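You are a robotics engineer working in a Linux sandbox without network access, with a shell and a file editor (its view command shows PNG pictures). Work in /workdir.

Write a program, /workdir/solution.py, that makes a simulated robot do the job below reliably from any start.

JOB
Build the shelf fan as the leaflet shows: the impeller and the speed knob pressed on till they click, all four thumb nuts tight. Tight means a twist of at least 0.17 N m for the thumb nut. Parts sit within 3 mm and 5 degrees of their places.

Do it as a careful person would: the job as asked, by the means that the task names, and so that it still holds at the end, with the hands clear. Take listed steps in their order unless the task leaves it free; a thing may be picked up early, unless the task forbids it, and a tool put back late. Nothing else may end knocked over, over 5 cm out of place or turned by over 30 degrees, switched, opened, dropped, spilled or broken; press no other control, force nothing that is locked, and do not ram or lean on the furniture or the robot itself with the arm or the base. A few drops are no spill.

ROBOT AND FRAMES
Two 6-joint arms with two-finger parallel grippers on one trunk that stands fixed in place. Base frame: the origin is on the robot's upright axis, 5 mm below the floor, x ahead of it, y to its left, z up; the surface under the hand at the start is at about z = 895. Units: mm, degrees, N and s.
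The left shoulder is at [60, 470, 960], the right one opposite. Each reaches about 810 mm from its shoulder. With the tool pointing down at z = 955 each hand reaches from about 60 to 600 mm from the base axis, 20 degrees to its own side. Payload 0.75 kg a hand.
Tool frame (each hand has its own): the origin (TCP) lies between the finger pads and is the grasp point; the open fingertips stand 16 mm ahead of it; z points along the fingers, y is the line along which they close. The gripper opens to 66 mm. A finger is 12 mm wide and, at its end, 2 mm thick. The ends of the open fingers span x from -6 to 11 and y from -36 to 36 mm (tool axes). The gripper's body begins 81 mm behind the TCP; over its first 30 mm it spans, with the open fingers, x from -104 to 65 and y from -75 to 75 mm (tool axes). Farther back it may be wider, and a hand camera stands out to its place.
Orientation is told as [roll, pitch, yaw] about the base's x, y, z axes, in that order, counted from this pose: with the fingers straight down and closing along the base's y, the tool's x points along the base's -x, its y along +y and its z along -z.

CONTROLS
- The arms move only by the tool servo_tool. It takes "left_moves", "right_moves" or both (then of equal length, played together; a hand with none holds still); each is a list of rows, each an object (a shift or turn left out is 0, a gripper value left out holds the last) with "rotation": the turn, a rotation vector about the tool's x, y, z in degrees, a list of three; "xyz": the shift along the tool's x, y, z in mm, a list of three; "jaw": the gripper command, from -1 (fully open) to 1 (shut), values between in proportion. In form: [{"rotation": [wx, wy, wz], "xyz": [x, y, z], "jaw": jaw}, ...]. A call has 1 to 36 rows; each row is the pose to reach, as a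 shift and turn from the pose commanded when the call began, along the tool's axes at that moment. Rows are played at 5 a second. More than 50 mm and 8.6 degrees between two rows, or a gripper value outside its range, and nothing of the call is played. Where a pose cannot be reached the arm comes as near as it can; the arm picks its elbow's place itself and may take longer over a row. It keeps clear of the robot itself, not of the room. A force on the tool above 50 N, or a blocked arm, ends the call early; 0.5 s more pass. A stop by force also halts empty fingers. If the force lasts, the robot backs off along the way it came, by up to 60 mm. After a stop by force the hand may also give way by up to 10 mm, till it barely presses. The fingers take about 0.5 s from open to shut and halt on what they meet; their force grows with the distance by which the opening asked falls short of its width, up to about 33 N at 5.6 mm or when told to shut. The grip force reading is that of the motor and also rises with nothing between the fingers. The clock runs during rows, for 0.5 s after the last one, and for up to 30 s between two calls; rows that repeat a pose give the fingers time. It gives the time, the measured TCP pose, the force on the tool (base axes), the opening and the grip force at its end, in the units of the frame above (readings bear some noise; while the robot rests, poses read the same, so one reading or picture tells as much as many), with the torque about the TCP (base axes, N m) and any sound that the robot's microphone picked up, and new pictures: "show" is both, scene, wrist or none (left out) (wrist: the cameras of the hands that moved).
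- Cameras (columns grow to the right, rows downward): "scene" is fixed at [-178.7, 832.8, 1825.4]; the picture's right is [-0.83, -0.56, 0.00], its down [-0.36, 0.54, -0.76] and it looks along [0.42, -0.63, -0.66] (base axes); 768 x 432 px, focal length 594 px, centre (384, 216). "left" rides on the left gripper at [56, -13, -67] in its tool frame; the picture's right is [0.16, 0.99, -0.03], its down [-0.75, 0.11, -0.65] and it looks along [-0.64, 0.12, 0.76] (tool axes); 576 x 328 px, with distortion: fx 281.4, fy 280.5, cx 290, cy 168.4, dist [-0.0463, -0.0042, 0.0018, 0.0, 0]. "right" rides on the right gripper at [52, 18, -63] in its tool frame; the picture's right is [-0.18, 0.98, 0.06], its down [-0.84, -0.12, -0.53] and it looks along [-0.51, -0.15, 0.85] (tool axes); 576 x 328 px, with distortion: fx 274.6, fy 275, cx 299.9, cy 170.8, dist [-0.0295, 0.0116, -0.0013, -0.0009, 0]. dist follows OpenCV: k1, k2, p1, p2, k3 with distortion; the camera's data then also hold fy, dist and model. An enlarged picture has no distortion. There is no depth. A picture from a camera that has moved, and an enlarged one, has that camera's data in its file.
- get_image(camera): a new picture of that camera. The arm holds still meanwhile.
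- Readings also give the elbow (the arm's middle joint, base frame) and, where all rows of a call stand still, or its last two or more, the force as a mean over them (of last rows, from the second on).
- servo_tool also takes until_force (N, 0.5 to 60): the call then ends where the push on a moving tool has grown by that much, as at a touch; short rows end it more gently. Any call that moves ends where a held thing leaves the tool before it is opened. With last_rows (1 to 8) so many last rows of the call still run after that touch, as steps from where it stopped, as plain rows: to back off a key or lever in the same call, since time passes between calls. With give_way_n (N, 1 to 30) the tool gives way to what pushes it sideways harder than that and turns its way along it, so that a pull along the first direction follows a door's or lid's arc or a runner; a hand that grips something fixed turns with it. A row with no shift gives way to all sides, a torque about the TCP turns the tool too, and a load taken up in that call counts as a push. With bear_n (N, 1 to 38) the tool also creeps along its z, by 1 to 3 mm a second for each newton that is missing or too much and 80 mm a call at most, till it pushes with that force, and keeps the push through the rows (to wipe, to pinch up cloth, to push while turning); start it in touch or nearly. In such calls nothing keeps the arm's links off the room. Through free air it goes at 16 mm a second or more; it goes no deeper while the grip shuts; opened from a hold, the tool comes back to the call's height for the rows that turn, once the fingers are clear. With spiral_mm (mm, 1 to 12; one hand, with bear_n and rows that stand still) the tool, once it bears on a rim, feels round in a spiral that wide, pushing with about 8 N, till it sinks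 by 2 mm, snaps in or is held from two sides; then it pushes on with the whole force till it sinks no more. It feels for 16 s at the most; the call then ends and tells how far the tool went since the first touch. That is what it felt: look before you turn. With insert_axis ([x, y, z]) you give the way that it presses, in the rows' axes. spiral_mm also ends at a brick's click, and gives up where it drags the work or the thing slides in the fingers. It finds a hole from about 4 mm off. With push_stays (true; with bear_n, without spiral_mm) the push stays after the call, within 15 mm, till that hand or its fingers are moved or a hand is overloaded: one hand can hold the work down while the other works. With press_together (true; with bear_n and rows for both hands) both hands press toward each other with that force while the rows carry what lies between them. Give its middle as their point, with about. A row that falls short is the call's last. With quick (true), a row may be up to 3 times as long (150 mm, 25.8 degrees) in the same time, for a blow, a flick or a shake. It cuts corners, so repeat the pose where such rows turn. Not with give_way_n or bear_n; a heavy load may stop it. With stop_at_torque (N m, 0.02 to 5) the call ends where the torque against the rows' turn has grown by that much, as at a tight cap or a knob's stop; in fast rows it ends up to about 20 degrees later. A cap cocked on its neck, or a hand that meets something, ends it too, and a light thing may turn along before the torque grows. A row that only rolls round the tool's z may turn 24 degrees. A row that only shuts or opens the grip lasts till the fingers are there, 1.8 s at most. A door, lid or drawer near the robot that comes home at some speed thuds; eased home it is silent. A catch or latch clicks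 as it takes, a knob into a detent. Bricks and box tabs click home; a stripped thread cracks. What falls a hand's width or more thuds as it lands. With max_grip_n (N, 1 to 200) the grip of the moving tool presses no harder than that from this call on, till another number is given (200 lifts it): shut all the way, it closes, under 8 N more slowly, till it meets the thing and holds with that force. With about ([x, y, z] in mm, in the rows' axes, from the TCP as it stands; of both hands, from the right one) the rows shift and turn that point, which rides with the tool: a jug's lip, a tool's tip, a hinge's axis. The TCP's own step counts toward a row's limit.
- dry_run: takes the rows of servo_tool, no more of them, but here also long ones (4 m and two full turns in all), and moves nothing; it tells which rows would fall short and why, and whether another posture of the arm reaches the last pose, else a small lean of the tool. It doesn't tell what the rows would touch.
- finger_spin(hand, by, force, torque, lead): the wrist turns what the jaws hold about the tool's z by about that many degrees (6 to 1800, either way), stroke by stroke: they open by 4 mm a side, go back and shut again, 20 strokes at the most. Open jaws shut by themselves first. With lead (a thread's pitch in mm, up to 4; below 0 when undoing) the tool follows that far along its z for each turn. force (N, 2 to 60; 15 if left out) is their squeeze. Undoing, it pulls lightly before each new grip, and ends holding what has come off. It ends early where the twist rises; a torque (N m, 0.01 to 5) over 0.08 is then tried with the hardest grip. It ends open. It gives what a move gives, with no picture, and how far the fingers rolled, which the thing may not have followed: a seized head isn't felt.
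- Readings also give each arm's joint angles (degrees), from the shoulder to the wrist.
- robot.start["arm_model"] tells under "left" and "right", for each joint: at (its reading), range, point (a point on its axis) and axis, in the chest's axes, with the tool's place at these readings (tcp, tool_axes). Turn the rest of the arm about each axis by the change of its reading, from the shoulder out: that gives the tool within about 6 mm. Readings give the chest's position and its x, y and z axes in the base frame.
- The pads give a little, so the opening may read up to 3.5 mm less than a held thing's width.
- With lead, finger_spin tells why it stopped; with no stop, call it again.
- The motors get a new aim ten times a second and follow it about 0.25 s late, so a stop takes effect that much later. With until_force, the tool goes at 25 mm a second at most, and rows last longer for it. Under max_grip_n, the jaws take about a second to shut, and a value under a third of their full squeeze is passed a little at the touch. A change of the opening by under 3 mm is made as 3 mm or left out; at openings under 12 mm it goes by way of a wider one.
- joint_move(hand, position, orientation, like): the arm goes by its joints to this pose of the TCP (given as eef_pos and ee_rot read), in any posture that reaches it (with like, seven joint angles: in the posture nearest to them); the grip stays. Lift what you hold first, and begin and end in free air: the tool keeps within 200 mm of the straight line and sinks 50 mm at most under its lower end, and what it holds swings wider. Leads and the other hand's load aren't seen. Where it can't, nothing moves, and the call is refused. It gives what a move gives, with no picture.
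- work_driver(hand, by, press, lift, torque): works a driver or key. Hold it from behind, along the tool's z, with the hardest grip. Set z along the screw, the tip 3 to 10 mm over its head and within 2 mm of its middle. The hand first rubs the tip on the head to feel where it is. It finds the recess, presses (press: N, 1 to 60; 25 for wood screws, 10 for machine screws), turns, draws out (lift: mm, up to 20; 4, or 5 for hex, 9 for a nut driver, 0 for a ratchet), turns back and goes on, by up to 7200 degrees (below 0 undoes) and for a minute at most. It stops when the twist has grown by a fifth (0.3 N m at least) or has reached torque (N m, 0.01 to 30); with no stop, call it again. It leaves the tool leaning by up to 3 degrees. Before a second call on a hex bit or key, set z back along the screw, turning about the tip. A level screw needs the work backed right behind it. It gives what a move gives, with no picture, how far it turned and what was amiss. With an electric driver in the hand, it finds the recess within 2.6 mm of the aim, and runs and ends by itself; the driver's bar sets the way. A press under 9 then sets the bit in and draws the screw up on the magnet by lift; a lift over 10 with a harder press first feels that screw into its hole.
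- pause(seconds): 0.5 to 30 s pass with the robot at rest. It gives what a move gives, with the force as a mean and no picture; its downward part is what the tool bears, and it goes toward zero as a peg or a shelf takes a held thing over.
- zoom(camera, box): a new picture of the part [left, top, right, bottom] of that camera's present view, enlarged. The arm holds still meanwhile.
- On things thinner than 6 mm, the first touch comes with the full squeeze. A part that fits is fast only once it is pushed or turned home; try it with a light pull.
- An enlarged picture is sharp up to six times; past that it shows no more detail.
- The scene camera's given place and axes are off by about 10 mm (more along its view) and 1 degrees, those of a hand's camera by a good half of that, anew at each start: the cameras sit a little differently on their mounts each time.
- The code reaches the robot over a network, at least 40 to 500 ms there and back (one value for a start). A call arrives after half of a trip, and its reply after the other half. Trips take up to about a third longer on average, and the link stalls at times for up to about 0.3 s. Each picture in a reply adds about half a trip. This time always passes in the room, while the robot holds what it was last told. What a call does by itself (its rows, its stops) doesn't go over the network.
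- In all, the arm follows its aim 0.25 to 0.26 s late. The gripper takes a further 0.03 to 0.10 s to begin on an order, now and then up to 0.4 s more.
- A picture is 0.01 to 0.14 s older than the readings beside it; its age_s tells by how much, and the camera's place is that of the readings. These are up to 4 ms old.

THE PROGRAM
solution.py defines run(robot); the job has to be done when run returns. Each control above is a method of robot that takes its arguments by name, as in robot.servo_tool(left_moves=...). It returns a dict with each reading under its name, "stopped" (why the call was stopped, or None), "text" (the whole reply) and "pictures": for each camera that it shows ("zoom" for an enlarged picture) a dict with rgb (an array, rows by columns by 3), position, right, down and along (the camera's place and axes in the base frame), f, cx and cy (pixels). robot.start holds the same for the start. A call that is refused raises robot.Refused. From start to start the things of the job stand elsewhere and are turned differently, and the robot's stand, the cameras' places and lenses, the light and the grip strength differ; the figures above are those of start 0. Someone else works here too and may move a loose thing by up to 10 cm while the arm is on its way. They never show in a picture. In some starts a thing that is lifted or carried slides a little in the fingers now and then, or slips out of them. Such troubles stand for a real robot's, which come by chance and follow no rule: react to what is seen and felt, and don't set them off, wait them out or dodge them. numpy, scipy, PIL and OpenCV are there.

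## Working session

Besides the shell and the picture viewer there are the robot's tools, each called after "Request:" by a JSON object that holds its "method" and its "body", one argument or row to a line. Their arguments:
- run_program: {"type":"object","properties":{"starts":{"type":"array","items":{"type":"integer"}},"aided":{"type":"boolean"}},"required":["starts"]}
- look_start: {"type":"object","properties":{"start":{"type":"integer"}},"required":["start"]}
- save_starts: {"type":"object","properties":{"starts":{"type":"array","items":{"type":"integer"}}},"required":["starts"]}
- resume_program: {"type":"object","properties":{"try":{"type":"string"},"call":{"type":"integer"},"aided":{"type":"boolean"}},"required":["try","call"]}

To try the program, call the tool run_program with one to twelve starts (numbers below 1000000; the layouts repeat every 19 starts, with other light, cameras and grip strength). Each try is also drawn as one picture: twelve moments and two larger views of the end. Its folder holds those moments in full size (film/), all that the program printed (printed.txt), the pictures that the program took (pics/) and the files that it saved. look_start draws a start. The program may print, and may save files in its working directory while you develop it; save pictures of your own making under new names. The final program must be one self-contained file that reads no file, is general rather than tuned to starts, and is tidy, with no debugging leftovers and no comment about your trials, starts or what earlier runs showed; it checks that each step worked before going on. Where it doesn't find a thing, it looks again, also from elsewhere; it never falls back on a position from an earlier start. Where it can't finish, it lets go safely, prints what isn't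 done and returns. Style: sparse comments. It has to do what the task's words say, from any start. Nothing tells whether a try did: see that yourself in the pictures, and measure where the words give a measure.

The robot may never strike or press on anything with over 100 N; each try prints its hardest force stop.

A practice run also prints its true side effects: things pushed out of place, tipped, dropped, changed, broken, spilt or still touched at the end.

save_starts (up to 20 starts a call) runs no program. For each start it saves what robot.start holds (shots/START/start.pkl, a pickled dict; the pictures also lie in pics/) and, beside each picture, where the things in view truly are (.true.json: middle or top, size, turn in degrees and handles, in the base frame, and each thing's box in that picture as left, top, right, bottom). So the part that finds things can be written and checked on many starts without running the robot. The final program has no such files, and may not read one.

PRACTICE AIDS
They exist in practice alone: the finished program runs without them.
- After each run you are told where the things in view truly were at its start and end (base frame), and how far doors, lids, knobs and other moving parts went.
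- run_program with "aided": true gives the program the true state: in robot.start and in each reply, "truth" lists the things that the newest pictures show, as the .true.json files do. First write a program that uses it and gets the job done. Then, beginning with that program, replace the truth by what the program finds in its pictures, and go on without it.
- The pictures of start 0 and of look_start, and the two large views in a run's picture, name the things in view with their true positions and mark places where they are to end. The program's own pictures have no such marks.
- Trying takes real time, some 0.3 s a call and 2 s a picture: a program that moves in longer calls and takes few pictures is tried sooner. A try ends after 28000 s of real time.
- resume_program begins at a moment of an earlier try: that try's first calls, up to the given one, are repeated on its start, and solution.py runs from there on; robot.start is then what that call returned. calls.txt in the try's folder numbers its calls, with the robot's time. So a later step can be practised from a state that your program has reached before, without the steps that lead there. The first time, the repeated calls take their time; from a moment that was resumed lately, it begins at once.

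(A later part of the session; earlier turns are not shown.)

```bash
cd /workdir && ls && wc -l src/*.py && cat mk.sh sm.sh nt.sh && ls runs | tail -15
```

```text
R.pkl
__pycache__
an1.py
an2.py
an3.py
ba.py
ba2.py
bp.py
calls.py
dev
dims.json
dims.py
dr.py
dr.sh
e1.py
e2.py
e3.py
e4.py
e5.py
e6.py
ed.py
env.py
last.sh
lay.py
m.png
mk.sh
mont.py
nt.sh
pics
plot.py
prep.py
qs.py
runs
sc.py
shots
sm.sh
solution.py
src
src_022
src_023
src_026
src_old
st.py
start0
sv
t.py
t_G.py
t_G2.py
t_band.py
t_cal.py
t_col.py
t_find.py
t_fing.py
t_fol.py
t_insp.py
t_loc.py
t_plan.py
t_s2.py
t_s3.py
t_sag.py
t_search.py
t_sweep.py
t_txt.py
tr.py
  162 src/a_core.py
  220 src/b_camera.py
  325 src/c_arm.py
  226 src/d_fit.py
   77 src/e_shapes.py
  276 src/f_find.py
  258 src/g_plan.py
  465 src/h_job.py
 2009 total
# bash mk.sh            -> whole job with logging ; bash mk.sh TRY CALL -> resume from a checkpoint
cat src/*.py dev/log.py > solution.py
if [ -n "$2" ]; then cat >> solution.py <<F
BASE=$2
_Job=Job
def main(robot):
    global Job
    job=load('/workdir/runs/$1/job_$2.pkl');job.rig.robot=robot
    n=sum(s.done for s in job.seats);job.seats=job.seats[:n+${3:-12}]
    init=_Job.__init__;_Job.__init__=lambda s,r:s.__dict__.update(job.__dict__)
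    _Job.get_bearings=lambda s:0
    real_run(robot)
F
fi
# summary of a run's notes: bash sm.sh 022 [pattern]
for d in runs/$1_start*; do echo "## $d $(grep END $d/notes.txt) $(grep adjust $d/notes.txt | sed 's/.*\] \[/[/')"; grep -E "${2:-TROUBLE|BLOCKED|WIGGLE|>>|seated\? False|search}" $d/notes.txt | grep -v "heard: snap" | cut -c1-${3:-130} | sed 's/  */ /g' | head -${4:-14}; done
awk -v a=$2 -v b=$3 '($1>=a && $1<=b && $1!=">>") || ($1==">>" && $2>=a && $2<=b)' runs/$1/notes.txt | grep -vE "${4:-zzzz}" | sed -E 's/  */ /g' | cut -c1-150
027_start113
028_start100
028_start110
028_start113
029_start100
030_start100
030_start113
030_start114
030_start115
030_start116
030_start117
030_start123
030_start124
030_start125
030_start126
```

```bash
cd /workdir && cat src/a_core.py src/b_camera.py src/c_arm.py
```

```text
"""Builds the shelf fan: spacers, frame, impeller, guard, thumb nuts, speed knob."""
from itertools import product

import cv2
import numpy as np
from scipy.linalg import block_diag
from scipy.ndimage import gaussian_filter1d, maximum_filter
from scipy.spatial.transform import Rotation

X, Y, Z = np.eye(3)
DOWN = np.diag([-1.0, 1.0, -1.0])
JOINTS = [0, 1, 3, 4, 5, 6]
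OPENING = 66.0
TIP = np.array([2.7, 0.0, 16.0])


class Trouble(Exception):
    """A step did not work out."""


class Missing(Trouble):
    """A part is nowhere to be seen."""


# ---------------------------------------------------------------- geometry

def norm(v):
    return np.linalg.norm(v, axis=-1)


def unit(v):
    return v / np.maximum(norm(v), 1e-12)[..., None]


def turn(vector):
    return Rotation.from_rotvec(vector, degrees=True).as_matrix()


def turn_vector(matrix):
    return Rotation.from_matrix(matrix).as_rotvec(degrees=True)


def turn_between(a, b):
    return turn(unit(np.cross(a, b)) * angle(a, b))


def angle(a, b):
    return np.degrees(np.arctan2(norm(np.cross(a, b)), np.sum(a * b, axis=-1)))


def heading(v):
    return np.degrees(np.arctan2(v[1], v[0]))


def toward(degrees):
    a = np.radians(degrees)
    return np.stack([np.cos(a), np.sin(a), 0 * a], -1)


def wrap(degrees, period=360.0):
    return (degrees + period / 2) % period - period / 2


def skew(v):
    return np.cross(np.eye(3), v[..., None, :])


class Pose:
    def __init__(self, p=(0, 0, 0), R=np.eye(3)):
        self.p, self.R = np.array(p, float), np.array(R, float)

    def __mul__(self, other):
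        return Pose(self(other.p), self.R @ other.R)

    def __call__(self, points):
        return np.asarray(points, float) @ self.R.T + self.p

    def local(self, points):
        return (np.asarray(points, float) - self.p) @ self.R

    def inverse(self):
        return Pose(-self.p @ self.R, self.R.T)

    def shifted(self, by):
        return Pose(self.p + by, self.R)

    def turned(self, vector, about=None):
        about = self.p if about is None else about
        R = turn(vector)
        return Pose(about + R @ (self.p - about), R @ self.R)

    def moved(self, step):
        return self.turned(step[3:6]).shifted(step[:3])

    def step_to(self, other):
        return np.r_[other.p - self.p, turn_vector(other.R @ self.R.T)]

    @property
    def axis(self):
        return self.R[:, 2]

    @property
    def tilt(self):
        return angle(self.axis, Z)

    @property
    def yaw(self):
        return heading(self.R[:, 0])


def leaning(lean, azimuth, roll=0.0):
    """Tool axes with the fingers leaning out towards the azimuth."""
    return turn(Z * azimuth) @ turn(X * roll) @ turn(-Y * lean) @ DOWN


class Chain:
    """Forward and inverse kinematics of one arm."""

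    def __init__(self, start, side):
        model = start["arm_model"][side]
        chest = Pose(start["chest position"], np.array(start["chest axes"]).T)
        self.rest = np.array(model["at"])[JOINTS]
        self.low, self.high = np.array(model["range"])[JOINTS].T
        self.points = chest(np.array(model["point"])[JOINTS])
        self.axes = unit(np.array(model["axis"])[JOINTS] @ chest.R.T)
        self.cross = skew(self.axes)
        axes = Rotation.from_matrix(chest.R @ np.array(model["tool_axes"]).T)
        self.tool = Pose(chest(model["tcp"]), axes.as_matrix())
        self.shoulder = self.points[1]

    def links(self, q):
        a = np.radians(q - self.rest)[:, None, None]
        turns = np.eye(3) + np.sin(a) * self.cross + (1 - np.cos(a)) * (self.cross @ self.cross)
        R, t, points, axes = np.eye(3), np.zeros(3), [], []
        for point, axis, Q in zip(self.points, self.axes, turns):
            points.append(R @ point + t)
            axes.append(R @ axis)
            t, R = t + R @ (point - Q @ point), R @ Q
        return Pose(t, R) * self.tool, np.array(points), np.array(axes)

    def forward(self, q):
        return self.links(q)[0]

    def levers(self, q):
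        """The lever of the hand's weight about each joint."""
        pose, points, axes = self.links(q)
        return -np.cross(axes, pose.p - 120 * pose.axis - points)[:, 2]

    def jacobian(self, q, point=(0, 0, 0)):
        pose, points, axes = self.links(q)
        return pose, np.vstack([np.radians(np.cross(axes, pose(point) - points)).T, axes.T])

    def solve(self, goal, q):
        """Joint angles near q for the goal, or None."""
        for _ in range(30):
            pose, J = self.jacobian(q)
            error = pose.step_to(goal)
            if np.abs(error).max() < 2e-3:
                return q
            step = np.linalg.solve(J.T @ J + 1e-4 * np.eye(6), J.T @ error)
            q = np.clip(q + step * min(1, 25 / np.abs(step).max()), self.low, self.high)
        return None


# ---------------------------------------------------------------- cameras and calibration

# Per arm: six joint offsets, four sags under gravity, the camera's shift and turn on its mount.
CALIBRATION_SPREAD = np.r_[1, .5, .5, 3, 2, 5, [.08] * 4, 4, 4, 7, [.35] * 3]


def joint_error(chain, q, calibration):
    return calibration[:6] + np.r_[0, calibration[6:10] * chain.levers(q)[1:5] / [400, 300, 100, 100], 0]


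def in_gripper(points, width, margin=0.0):
    """Which points, in tool axes, lie in the fingers or the gripper's body."""
    x, y, back = points[..., 0], np.abs(points[..., 1]) - width / 2, TIP[2] - points[..., 2]
    finger = ((back > -margin) & (back < 100) & (y > np.interp(back, [0, 45], [0, 5]) - margin)
              & (y < np.interp(back, [0, 32, 42, 60], [2.5, 16, 26, 30]) + margin)
              & (np.abs(x - TIP[0]) < np.interp(back, [0, 60], [4.7, 28]) - 0.25 * np.maximum(y - 0.11 * back, 0) + margin))
    body = ((back > 95 - margin) & (back < 240) & (np.abs(points[..., 1]) < 75 + margin)
            & (x < 36 + margin) & (x > np.where(np.abs(points[..., 1]) < 25, -104, -36) - margin))
    return finger | body


class View:
    """One picture of a hand camera, without distortion, and the state it was taken in."""

    def __init__(self, arm, picture):
        self.arm, self.q, self.read_tool, self.width = arm, arm.q, arm.read, arm.width
        self.other_tool = arm.rig.other(arm).pose
        self.f = float(picture["f"])
        self.centre = np.array([picture["cx"], picture["cy"]]) - 0.5
        self.rgb = np.ascontiguousarray(picture["rgb"], np.uint8)
        self.size = np.array(self.rgb.shape[1::-1])
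        if picture.get("dist") is not None:
            K = np.array([[self.f, 0, self.centre[0]], [0, self.f, self.centre[1]], [0, 0, 1]])
            lens = K.copy()
            lens[1, 1] = picture["fy"]
            maps = cv2.initUndistortRectifyMap(lens, np.array(picture["dist"], float), None, K,
                                               tuple(self.size), cv2.CV_32FC1)
            self.rgb = cv2.remap(self.rgb, *maps, cv2.INTER_CUBIC, borderMode=cv2.BORDER_REPLICATE)
        axes = np.array([picture[k] for k in ("right", "down", "along")]).T
        self.read = Pose(picture["position"], Rotation.from_matrix(axes).as_matrix())
        self.place()

    def pose_for(self, calibration):
        mount = Pose(calibration[10:13], turn(calibration[13:]))
        return self.arm.correction(self.q, calibration) * self.read * mount

    def place(self):
        self.pose = self.pose_for(self.arm.calibration)

    def sensitivity(self):
        """How the camera's pose changes with each number of its arm's calibration."""
        c = self.arm.calibration
        return np.array([self.pose.step_to(self.pose_for(c + d)) for d in 0.01 * np.eye(len(c))]).T * 100

    def project(self, points):
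        c = self.pose.local(points)
        return self.centre + self.f * c[..., :2] / np.maximum(c[..., 2:], 1.0)

    def slopes(self, points):
        """Pixels per mm of each point, and per step of the camera's pose."""
        c = self.pose.local(points)
        depth = np.maximum(c[:, 2], 1.0)[:, None, None]
        by_point = (self.pose.R.T[:2] - c[:, :2, None] / depth * self.pose.axis) * self.f / depth
        return by_point, np.concatenate([-by_point, np.radians(by_point @ skew(points - self.pose.p))], 2)

    def rays(self, pixels):
        xy = (np.asarray(pixels, float) - self.centre) / self.f
        return unit(np.concatenate([xy, np.ones_like(xy[..., :1])], -1) @ self.pose.R.T)

    def frames(self, points, border=3):
        uv = self.project(points)
        return (self.pose.local(points)[..., 2] > 15) & np.all((uv > border) & (uv < self.size - 1 - border), -1)

    def behind_fingers(self, rays, reach=140.0):
        tool = self.arm.correction(self.q) * self.read_tool
        depths = np.minimum(np.arange(24, 140, 2.5), np.asarray(reach)[..., None])
        sight = tool.local(self.pose.p) + (rays @ tool.R)[..., None, :] * depths[..., None]
        return in_gripper(sight, min(self.width + 5, OPENING), 1.0).any(-1)

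    def behind_hands(self, points):
        rays = points - self.pose.p
        sight = self.other_tool.local(self.pose.p + rays[..., None, :] * np.linspace(0.2, 1, 25)[:, None])
        return self.behind_fingers(unit(rays), norm(rays)) | in_gripper(sight, OPENING, 3.0).any(-1)

    def finger_mask(self):
        """The pixels that the camera's own fingers cover."""
        hit = self.behind_fingers(self.rays(np.stack(np.meshgrid(*[np.arange(1.5, n, 4) for n in self.size]), -1)))
        return cv2.resize(np.uint8(255) * hit, tuple(self.size)) > 0


def features(view):
    grey = cv2.cvtColor(view.rgb, cv2.COLOR_RGB2GRAY)
    sift = cv2.SIFT_create(1200, contrastThreshold=0.02, enable_precise_upscale=True)
    keys, codes = sift.detectAndCompute(grey, (~view.finger_mask()).astype(np.uint8))
    if len(keys) < 3:
        return np.zeros((3, 2)), np.zeros((3, 128), np.float32)
    return np.array([k.pt for k in keys]), np.sqrt(codes / codes.sum(1, keepdims=True))


def match_views(views):
    """All features' pixels and view numbers, and the pairs that look alike, best first."""
    found = [features(v) for v in views]
    first = np.cumsum([0] + [len(uv) for uv, _ in found])
    pairs, costs = [], []
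    for i, (_, a) in enumerate(found):
        for j, (_, b) in enumerate(found[:i]):
            if angle(views[i].pose.axis, views[j].pose.axis) > 75:
                continue
            cost, rows = 2 - 2 * a @ b.T, np.arange(len(a))
            best = cost.argmin(1)
            mutual, lowest = cost.argmin(0)[best] == rows, cost[rows, best]
            cost[rows, best] = 9
            good = mutual & (lowest < 0.55 * cost.min(1))
            pairs.append(np.c_[first[i] + rows[good], first[j] + best[good]])
            costs.append(lowest[good])
    owner = np.repeat(np.arange(len(views)), np.diff(first))
    return np.vstack([uv for uv, _ in found]), owner, np.vstack(pairs)[np.argsort(np.concatenate(costs))]


def link_tracks(owner, pairs):
    tracks = {}
    for a, b in pairs:
        one, two = tracks.get(a, [a]), tracks.get(b, [b])
        if not set(owner[one]) & set(owner[two]):
            tracks.update(dict.fromkeys(one + two, one + two))
    return [t for key, t in tracks.items() if key == t[0] and len(t) >= 3]


class Calibration:
    """Finds both arms' joint offsets and camera mounts from features seen in many views."""

    def __init__(self, arms):
        self.arms = arms
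        self.prior = np.diag(np.tile(CALIBRATION_SPREAD, 2) ** -2.0)
        self.expected = np.zeros(len(self.prior))

    @property
    def values(self):
        return np.concatenate([arm.calibration for arm in self.arms])

    @property
    def pull(self):
        return self.prior @ (self.expected - self.values)

    def keep(self, information):
        """Makes the present values, known this well, the starting point of later fits."""
        self.prior, self.expected = information, self.values

    def shift(self, step, views):
        for arm, part in zip(self.arms, np.split(step, 2)):
            arm.calibration = arm.calibration + part
        for view in views:
            view.place()

    def sensitivity(self, view):
        own = view.sensitivity()
        return np.hstack([own * (arm is view.arm) for arm in self.arms])

    def fit(self, views):
        pixels, owner, pairs = match_views(views)
        misses = self.meet_rays(views, pixels, owner, pairs)
        tracks = link_tracks(owner, pairs[misses < 1.5])
        if len(tracks) < 60:
            raise Trouble("too few features to calibrate the cameras")
        return self.adjust_bundle(views, pixels, owner, tracks)

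    def meet_rays(self, views, pixels, owner, pairs):
        i, j = owner[pairs].T
        G = np.array([self.sensitivity(v) for v in views])
        for softness in (20, 15, 10, 7, 5, 3, 2, 1.5, 1, 1, 0.7):
            rays = np.vstack([v.rays(pixels[owner == k]) for k, v in enumerate(views)])
            places = np.array([v.pose.p for v in views])
            a, b, base = rays[pairs[:, 0]], rays[pairs[:, 1]], places[j] - places[i]
            size = views[0].f / (np.hypot(norm(np.cross(base, a)), norm(np.cross(base, b))) + 5)
            normal = np.cross(a, b)
            miss = np.sum(base * normal, 1) * size
            by_i = np.c_[-normal, np.radians(np.cross(a, np.cross(b, base)))]
            by_j = np.c_[normal, np.radians(np.cross(b, np.cross(base, a)))]
            J = (np.einsum("nk,nkm->nm", by_i, G[i]) + np.einsum("nk,nkm->nm", by_j, G[j])) * size[:, None]
            weight = 0.1 / softness ** 2 / (1 + (miss / softness) ** 2) ** 2
            H, g = J.T @ (J * weight[:, None]) + self.prior, J.T @ (weight * miss) - self.pull
            self.shift(-np.linalg.solve(H, g), views)
        return np.abs(miss)

    def adjust_bundle(self, views, pixels, owner, tracks):
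        seen = np.concatenate(tracks)
        point = np.repeat(np.arange(len(tracks)), [len(t) for t in tracks])[np.argsort(seen)]
        pixels, owner = pixels[np.sort(seen)], owner[np.sort(seen)]

        def total(values):
            out = np.zeros((len(tracks),) + values.shape[1:])
            np.add.at(out, point, values)
            return out

        rays = np.vstack([v.rays(pixels[owner == k]) for k, v in enumerate(views)])
        guess = np.array([v.pose.p for v in views])[owner] + 600 * rays
        across = 1.00001 * np.eye(3) - rays[:, :, None] * rays[:, None]
        points = np.linalg.solve(total(across), total(across @ guess[:, :, None]))[:, :, 0]
        G = np.array([self.sensitivity(v) for v in views])[owner]
        for softness in (2, 2, 1.5, 1, 1, 0.7, 0.7, 0.6, 0.6, 0.6):
            shares = [points[point[owner == k]] for k in range(len(views))]
            miss = np.vstack([v.project(p) for v, p in zip(views, shares)]) - pixels
            by_point, by_pose = map(np.concatenate, zip(*[v.slopes(p) for v, p in zip(views, shares)]))
            ahead = np.concatenate([v.pose.local(p)[:, 2] > 60 for v, p in zip(views, shares)])
            w = (ahead / 0.6 / (1 + (norm(miss) / softness) ** 2) ** 0.75)[:, None, None]
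< truncated lines 370-403 >
...lf.sign = np.sign(self.chain.shoulder[1])
        self.calibration = np.zeros(len(CALIBRATION_SPREAD))
        self.slack, self.lead, self.offset = np.zeros((3, 6))
        self.sag_sums, self.sagging = np.zeros((2, 8)), np.zeros((2, 6))
        self.take(start)
        self.aim = self.read

    def take(self, reply):
        def reading(name):
            return np.array(reply[f"{self.side}_{name}"], float)

        axes = Rotation.from_euler("xyz", reading("ee_rot"), degrees=True).as_matrix() @ DOWN
        self.read, self.width = Pose(reading("eef_pos"), axes), float(reading("grip_width"))
        self.force, self.torque = reading("ft_force"), reading("ft_torque")
        q = reading("joint angles")[JOINTS]
        pose, J = self.chain.jacobian(q)
        self.q = q + np.linalg.solve(J.T @ J + 0.3 * np.eye(6), J.T @ pose.step_to(self.read))

    def correction(self, q, calibration=None):
        calibration = self.calibration if calibration is None else calibration
        true = self.chain.forward(q + joint_error(self.chain, q, calibration))
        return true * self.chain.forward(q).inverse()

    def pose_at(self, q):
        return self.chain.forward(q + joint_error(self.chain, q, self.calibration))

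    @property
    def pose(self):
        return self.correction(self.q) * self.read

    def azimuth(self, point):
        return heading(point - self.chain.shoulder)

    def stretch(self, pose):
        return norm(pose.p - WRIST * pose.axis - self.chain.shoulder)

    def drawn_in(self, pose, beyond=-2):
        """The pose, shifted towards the shoulder and set straighter until the arm can take it."""
        straighten = turn_vector(turn_between(pose.axis, leaning(10, self.azimuth(pose.p))[:, 2]))
        for share in np.linspace(0, 1, 21):
            near = pose.turned(share * straighten)
            while self.stretch(near) > STRETCH + beyond:
                near = near.shifted(-2 * toward(self.azimuth(near.p - WRIST * near.axis)))
            if self.joints(near, stretch=np.inf) is not None:
                break
        return near

    def joints(self, goal, near=None, stretch=STRETCH):
        """The joint readings at which the tool truly has this pose, or None."""
        chain = self.chain
        if self.stretch(goal) > stretch:
            return None
        if near is None:
            swing = wrap(self.azimuth(goal.p - WRIST * goal.axis) - self.azimuth(chain.points[4]))
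            near = np.array([chain.rest[0] + swing * chain.axes[0, 2], 15, 70, 0, 70, 0])
        q = chain.solve(goal, near)
        if q is None:
            return None
        q = q - joint_error(chain, q, self.calibration)
        return q if np.all((q > chain.low + 4) & (q < chain.high - 4)) and q[4] > 12 else None

    def line(self, goal, start=None, step=40.0, swing=7.5):
        start = start or self.pose
        way = start.step_to(goal)
        n = int(max(1, np.ceil(norm(way[:3]) / step), np.ceil(norm(way[3:]) / swing)))
        return [start.moved(way * i / n) for i in range(1, n + 1)]

    def track(self, poses, start=None):
        """Joint angles along the poses; a stretch that is out of reach is bridged by the joints."""
        steps, way = [-1], [self.q if start is None else start]
        for i, pose in enumerate(poses):
            q = self.joints(pose, way[-1], STRETCH + 6)
            if q is not None:
                steps.append(i)
                way.append(q)
        if steps[-1] != len(poses) - 1:
            raise Trouble(f"the {self.side} arm can't reach {np.round(poses[-1].p)}")
        return np.array([np.interp(range(len(poses)), steps, column) for column in np.array(way).T]).T

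    def dead_band(self, q):
        return self.slack * [1, abs(self.chain.levers(q)[1]) / 400, 1, 1, 1, 1]

    def load(self, q):
        return np.array([1, (abs(self.chain.levers(q)[1]) - 400) / 150])

    def allowance(self, q):
        """What is added to the joints' aims for friction and sag."""
        return self.lead + self.offset + self.load(q) @ self.sagging

    def learn_sag(self):
        """Fits the joints' lag at the ends of the last moves as a straight function of the load."""
        load = self.load(self.q)
        lag = load @ self.sagging + np.clip(self.strain, -1, 1) * (SINKING != 0)
        self.sag_sums = 0.85 * self.sag_sums + np.outer(load, np.r_[load, lag])
        self.sagging = np.linalg.solve(self.sag_sums[:, :2] + 0.4 * np.eye(2), self.sag_sums[:, 2:])

    def led(self, track, start=None):
        """The aims for a track: each moving joint's aim runs ahead by its friction's dead band."""
        steps = np.diff(np.vstack([self.q if start is None else start, track]), axis=0)
        aims = []
        for q, step in zip(track, steps):
            moving = np.abs(step) > max(0.005, 0.03 * np.abs(step).max())
            self.lead = np.where(moving, self.dead_band(q) * np.sign(step), self.lead)
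            aims.append(q + self.allowance(q))
        return np.array(aims)

    @property
    def strain(self):
        """How far each joint's aim lies beyond what its friction and sag explain."""
        aim = self.chain.solve(self.aim, self.q)
        return np.zeros(6) if aim is None else aim - self.q - self.allowance(self.q)

    def trim(self):
        """Takes what the joints now lag behind as the amount to allow for in the next moves."""
        self.offset = self.offset + self.strain

    def relax(self):
        """Puts each joint's aim in the middle of its dead band, so that the hand stays when it lets go."""
        self.lead, self.offset = np.zeros((2, 6))
        self.rig.play({self: [self.q + self.allowance(self.q)]})

    def go(self, goal, step=30.0):
        return self.rig.play({self: self.led(self.track(self.line(goal, step=step) + [goal]))})

    def route(self, goal, height, pace):
        """A track to the goal by way of the given height."""
        def raised(pose):
            return self.drawn_in(pose.shifted(Z * max(0.0, height - pose.p[2])))

        end = self.joints(goal, stretch=STRETCH + 6)
        if end is None:
            raise Trouble(f"the {self.side} arm can't reach {np.round(goal.p)}")
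        up = self.track(self.line(raised(self.pose), step=25))
        last = end - SINKING
        down = self.track(self.line(raised(self.pose_at(last)), self.pose_at(last), 25), last)[::-1]
        across = []
        for q in np.linspace(up[-1], down[0], int(np.abs((down[0] - up[-1]) / [4, 5, 7, 7, 7, 7]).max() / pace) + 2):
            pose = self.pose_at(q)
            lifted = self.joints(raised(pose), q)
            across.append(q if lifted is None else lifted)
        return np.vstack([up, across, down[1:], end - np.outer((1, 0.45, 0.15, 0, 0), SINKING)])

    def travel(self, goal, height, width=None, pace=1.0):
        aims = self.led(self.route(goal, height, pace))
        aims -= np.outer(np.minimum(np.arange(len(aims)) / (len(aims) - 5), 1), self.offset)
        self.offset = np.zeros(6)
        if not self.rig.play({self: aims}, width, quick=pace > 1):
            raise Trouble(f"the {self.side} arm was stopped on its way")
        note('   arrive', self.side, goal.step_to(self.pose)[:3], self.load(self.q)[1], self.strain)
        self.learn_sag()
        self.trim()

    def nudge(self, goal, point=TIP):
        """One short move to the goal, by those joints whose help outweighs their jerkiness."""
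        J = self.chain.jacobian(self.q, point)[1] * np.array([1, 1, 0.5, 0.7, 0.7, 1])[:, None]
        wanted = J @ (self.track([self.drawn_in(goal, 5.5)])[0] - self.q)
        steps = [np.linalg.lstsq(J * used, wanted, rcond=1e-6)[0] * used for used in np.ndindex((2,) * 6)]
        step = min(steps, key=lambda s: norm(J @ s - wanted) ** 2 + JERK @ (s != 0) + REVERSAL_JERK @ (s * self.lead < 0))
        self.offset = self.offset + 0.7 * self.lead * (step * self.lead < 0)
        ramp = np.r_[np.linspace(0.3, 1, int(norm(goal.p - self.pose.p) / 3) + 2), 1]
        through = self.rig.play({self: self.led(self.q + np.outer(ramp, step))})
        self.trim()
        return through

    def settle(self, goal, point=TIP, tolerance=0.5, level=2.0):
        """Brings the point over its goal; the height is let be once it is nearly right."""
        for attempt in range(7):
            miss = self.pose(point) - goal(point)
            note("   settle", miss, self.pose.step_to(goal)[3:])
            even = abs(miss[2]) < level
            if even and norm(miss[:2]) < tolerance * (1 + attempt / 8) or self.force[2] > 15:
                break
            self.nudge(goal.shifted(miss * [0.15, 0.15, 1 if even else 0.2]), point)

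    def wiggle(self, middle, point):
        """Circles the point round its place in the given pose, and goes on bearing down meanwhile."""
        phases = np.arange(30, 721, 30)
        sizes = np.sin(np.radians(phases / 4))
        poses = [middle.turned(Z * 0.8 * size * np.sin(np.radians(1.5 * phase)), middle(point))
                 .shifted(1.6 * size * toward(phase)) for phase, size in zip(phases, sizes)]
        self.rig.play({self: self.led(self.track(poses))})
        self.trim()

    def pressing(self, q, force):
        """How far the joints' aims have to lead for the fingertips to press with this force."""
        return self.chain.jacobian(q, TIP)[1][:3].T @ force / STIFFNESS

    def bear(self, force):
        """Adds this force to what the fingertips press with."""
        aim = self.q + self.allowance(self.q) + self.strain
        return self.rig.play({self: aim + np.outer((0.35, 0.7, 1, 1, 1), self.pressing(self.q, force))})

    def grip(self, width, force=200):
        return self.rig.servo({self: [{"jaw": jaw(width)}]}, max_grip_n=force)


class Rig:
    """Both arms and their cameras."""

    def __init__(self, robot):
        self.robot = robot
        self.arms = [Arm(self, robot.start, side) for side in ("left", "right")]
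        self.clicked, self.stop = False, ""

    def other(self, arm):
        return self.arms[arm is self.arms[0]]

    def servo(self, rows, **options):
        reply = self.robot.servo_tool(**{f"{arm.side}_moves": r for arm, r in rows.items()}, **options)
        self.clicked |= any(sound in str(reply.get("heard")) for sound in ("snap", "click"))
        self.stop, short = reply["stopped"] or "", "out of reach" in reply["text"]
        for arm in self.arms:
            arm.take(reply)
            if self.stop or short and arm in rows:
                arm.aim, arm.offset = arm.read, np.zeros(6)
        return not (self.stop or short)

    def play(self, tracks, width=None, **options):
        """Sends the arms along tracks of joint angles; says whether they got through."""
        stride = 3 if options.get("quick") else 1
        aims = {arm: self.even(arm.aim, map(arm.chain.forward, track), stride) for arm, track in tracks.items()}
        length = max(len(a) for a in aims.values())
        fingers = {} if width is None else {"jaw": jaw(width)}
        done = 0
        while done < length:
            rows, last = {arm: [] for arm in aims}, {}
            for _ in range(min(36, length - done)):
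                last = {arm: a[min(done, len(a) - 1)] for arm, a in aims.items()}
                done += 1
                for arm, aim in last.items():
                    step = arm.aim.inverse() * aim
                    rows[arm].append({"xyz": step.p.tolist(), "rotation": turn_vector(step.R).tolist(), **fingers})
                if any(norm(r[-1]["rotation"]) > 165 for r in rows.values()):
                    break
            if not self.servo(rows, **options):
                return False
            for arm, aim in last.items():
                arm.aim = aim
        return True

    @staticmethod
    def even(start, poses, stride):
        """Splits steps that are too long for one row."""
        out = []
        for pose in poses:
            way = start.step_to(pose)
            n = int(max(norm(way[:3]) / 48, norm(way[3:]) / 8.4) / stride) + 1
            out += [start.moved(way * i / n) for i in range(1, n + 1)]
            start = pose
        return out

    def feel_friction(self):
        """Measures each joint's dead band, and the aim in its middle, by a small move there and back."""
        self.play({arm: arm.track(arm.line(Pose((440, 280 * arm.sign, 1070), leaning(20, -25 * arm.sign))))
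                   for arm in self.arms})
        rest, ends = {arm: arm.chain.solve(arm.aim, arm.q) for arm in self.arms}, []
        for side in (1, -1):
            ramp = side * np.outer((0, 1, 1.8, 2.3, 2.5, 2.5), (1, 1, -1, 1, 1, 1))
            self.play({arm: q + ramp for arm, q in rest.items()})
            ends.append([arm.q for arm in self.arms])
        for arm, there, back in zip(self.arms, *ends):
            arm.slack = np.clip(2.5 - np.abs(there - back) / 2, 0.1, 1.5)
            arm.slack[1] *= 400 / abs(arm.chain.levers(back)[1])
            arm.aim = arm.chain.forward((there + back) / 2 + ramp[-1])

    def picture(self, arm):
        arm.wide = View(arm, self.robot.get_image(camera=arm.side)["pictures"][arm.side])
        return arm.wide

    def close_up(self, arm, point, radius):
        """An enlarged picture of a ball round the point, as far as the camera has it in view."""
        wide = arm.wide
        c = (arm.pose * self.camera_mount(arm)).local(point)
        depth = max(c[2], 20.0)
        middle = wide.centre + wide.f * c[:2] / depth
        half = wide.size / 2 * np.clip(2 * radius * wide.f * norm(c) / depth ** 2 / wide.size[1], 1 / 6, 0.98)
        middle = np.clip(middle, half, wide.size - half)
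        box = np.r_[middle - half, middle + half].round().astype(int).tolist()
        return View(arm, self.robot.zoom(camera=arm.side, box=box)["pictures"]["zoom"])

    @staticmethod
    def camera_mount(arm):
        c = arm.calibration
        return arm.wide.read_tool.inverse() * arm.wide.read * Pose(c[10:13], turn(c[13:]))


# x, y, z, lean, azimuth and roll of the left hand; the right hand mirrors them.
SURVEY = [(215, 410, 1110, 0, 10, 0), (300, 410, 1080, 10, -15, 10), (370, 390, 1100, 0, 0, 0),
          (400, 370, 1060, 25, -45, 15), (450, 320, 1090, 5, -20, -10), (470, 280, 1080, 5, -80, 5),
          (470, 200, 1050, 20, -60, 20), (440, 130, 1060, 15, -20, -20), (400, 100, 1050, 38, -25, -5),
          (370, 90, 1060, 15, -60, 0), (320, 80, 1060, 10, -5, -18), (240, 170, 1100, 0, -15, -5),
          (300, 290, 1060, 30, -35, 10), (230, 290, 1090, 5, -40, 0)]


def survey(rig, shift):
    views = []
    for i in range(len(SURVEY)):
        tracks = {}
        for k, arm in enumerate(rig.arms):
            x, y, z, lean, azimuth, roll = SURVEY[(i + k * len(SURVEY) // 2) % len(SURVEY)]
            goal = Pose((x, y * arm.sign, z), leaning(lean, azimuth * arm.sign, roll * arm.sign)).shifted(shift)
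            tracks[arm] = arm.track(arm.line(goal) + [goal])
        rig.play(tracks, OPENING)
        views += [rig.picture(arm) for arm in rig.arms]
    return views
```

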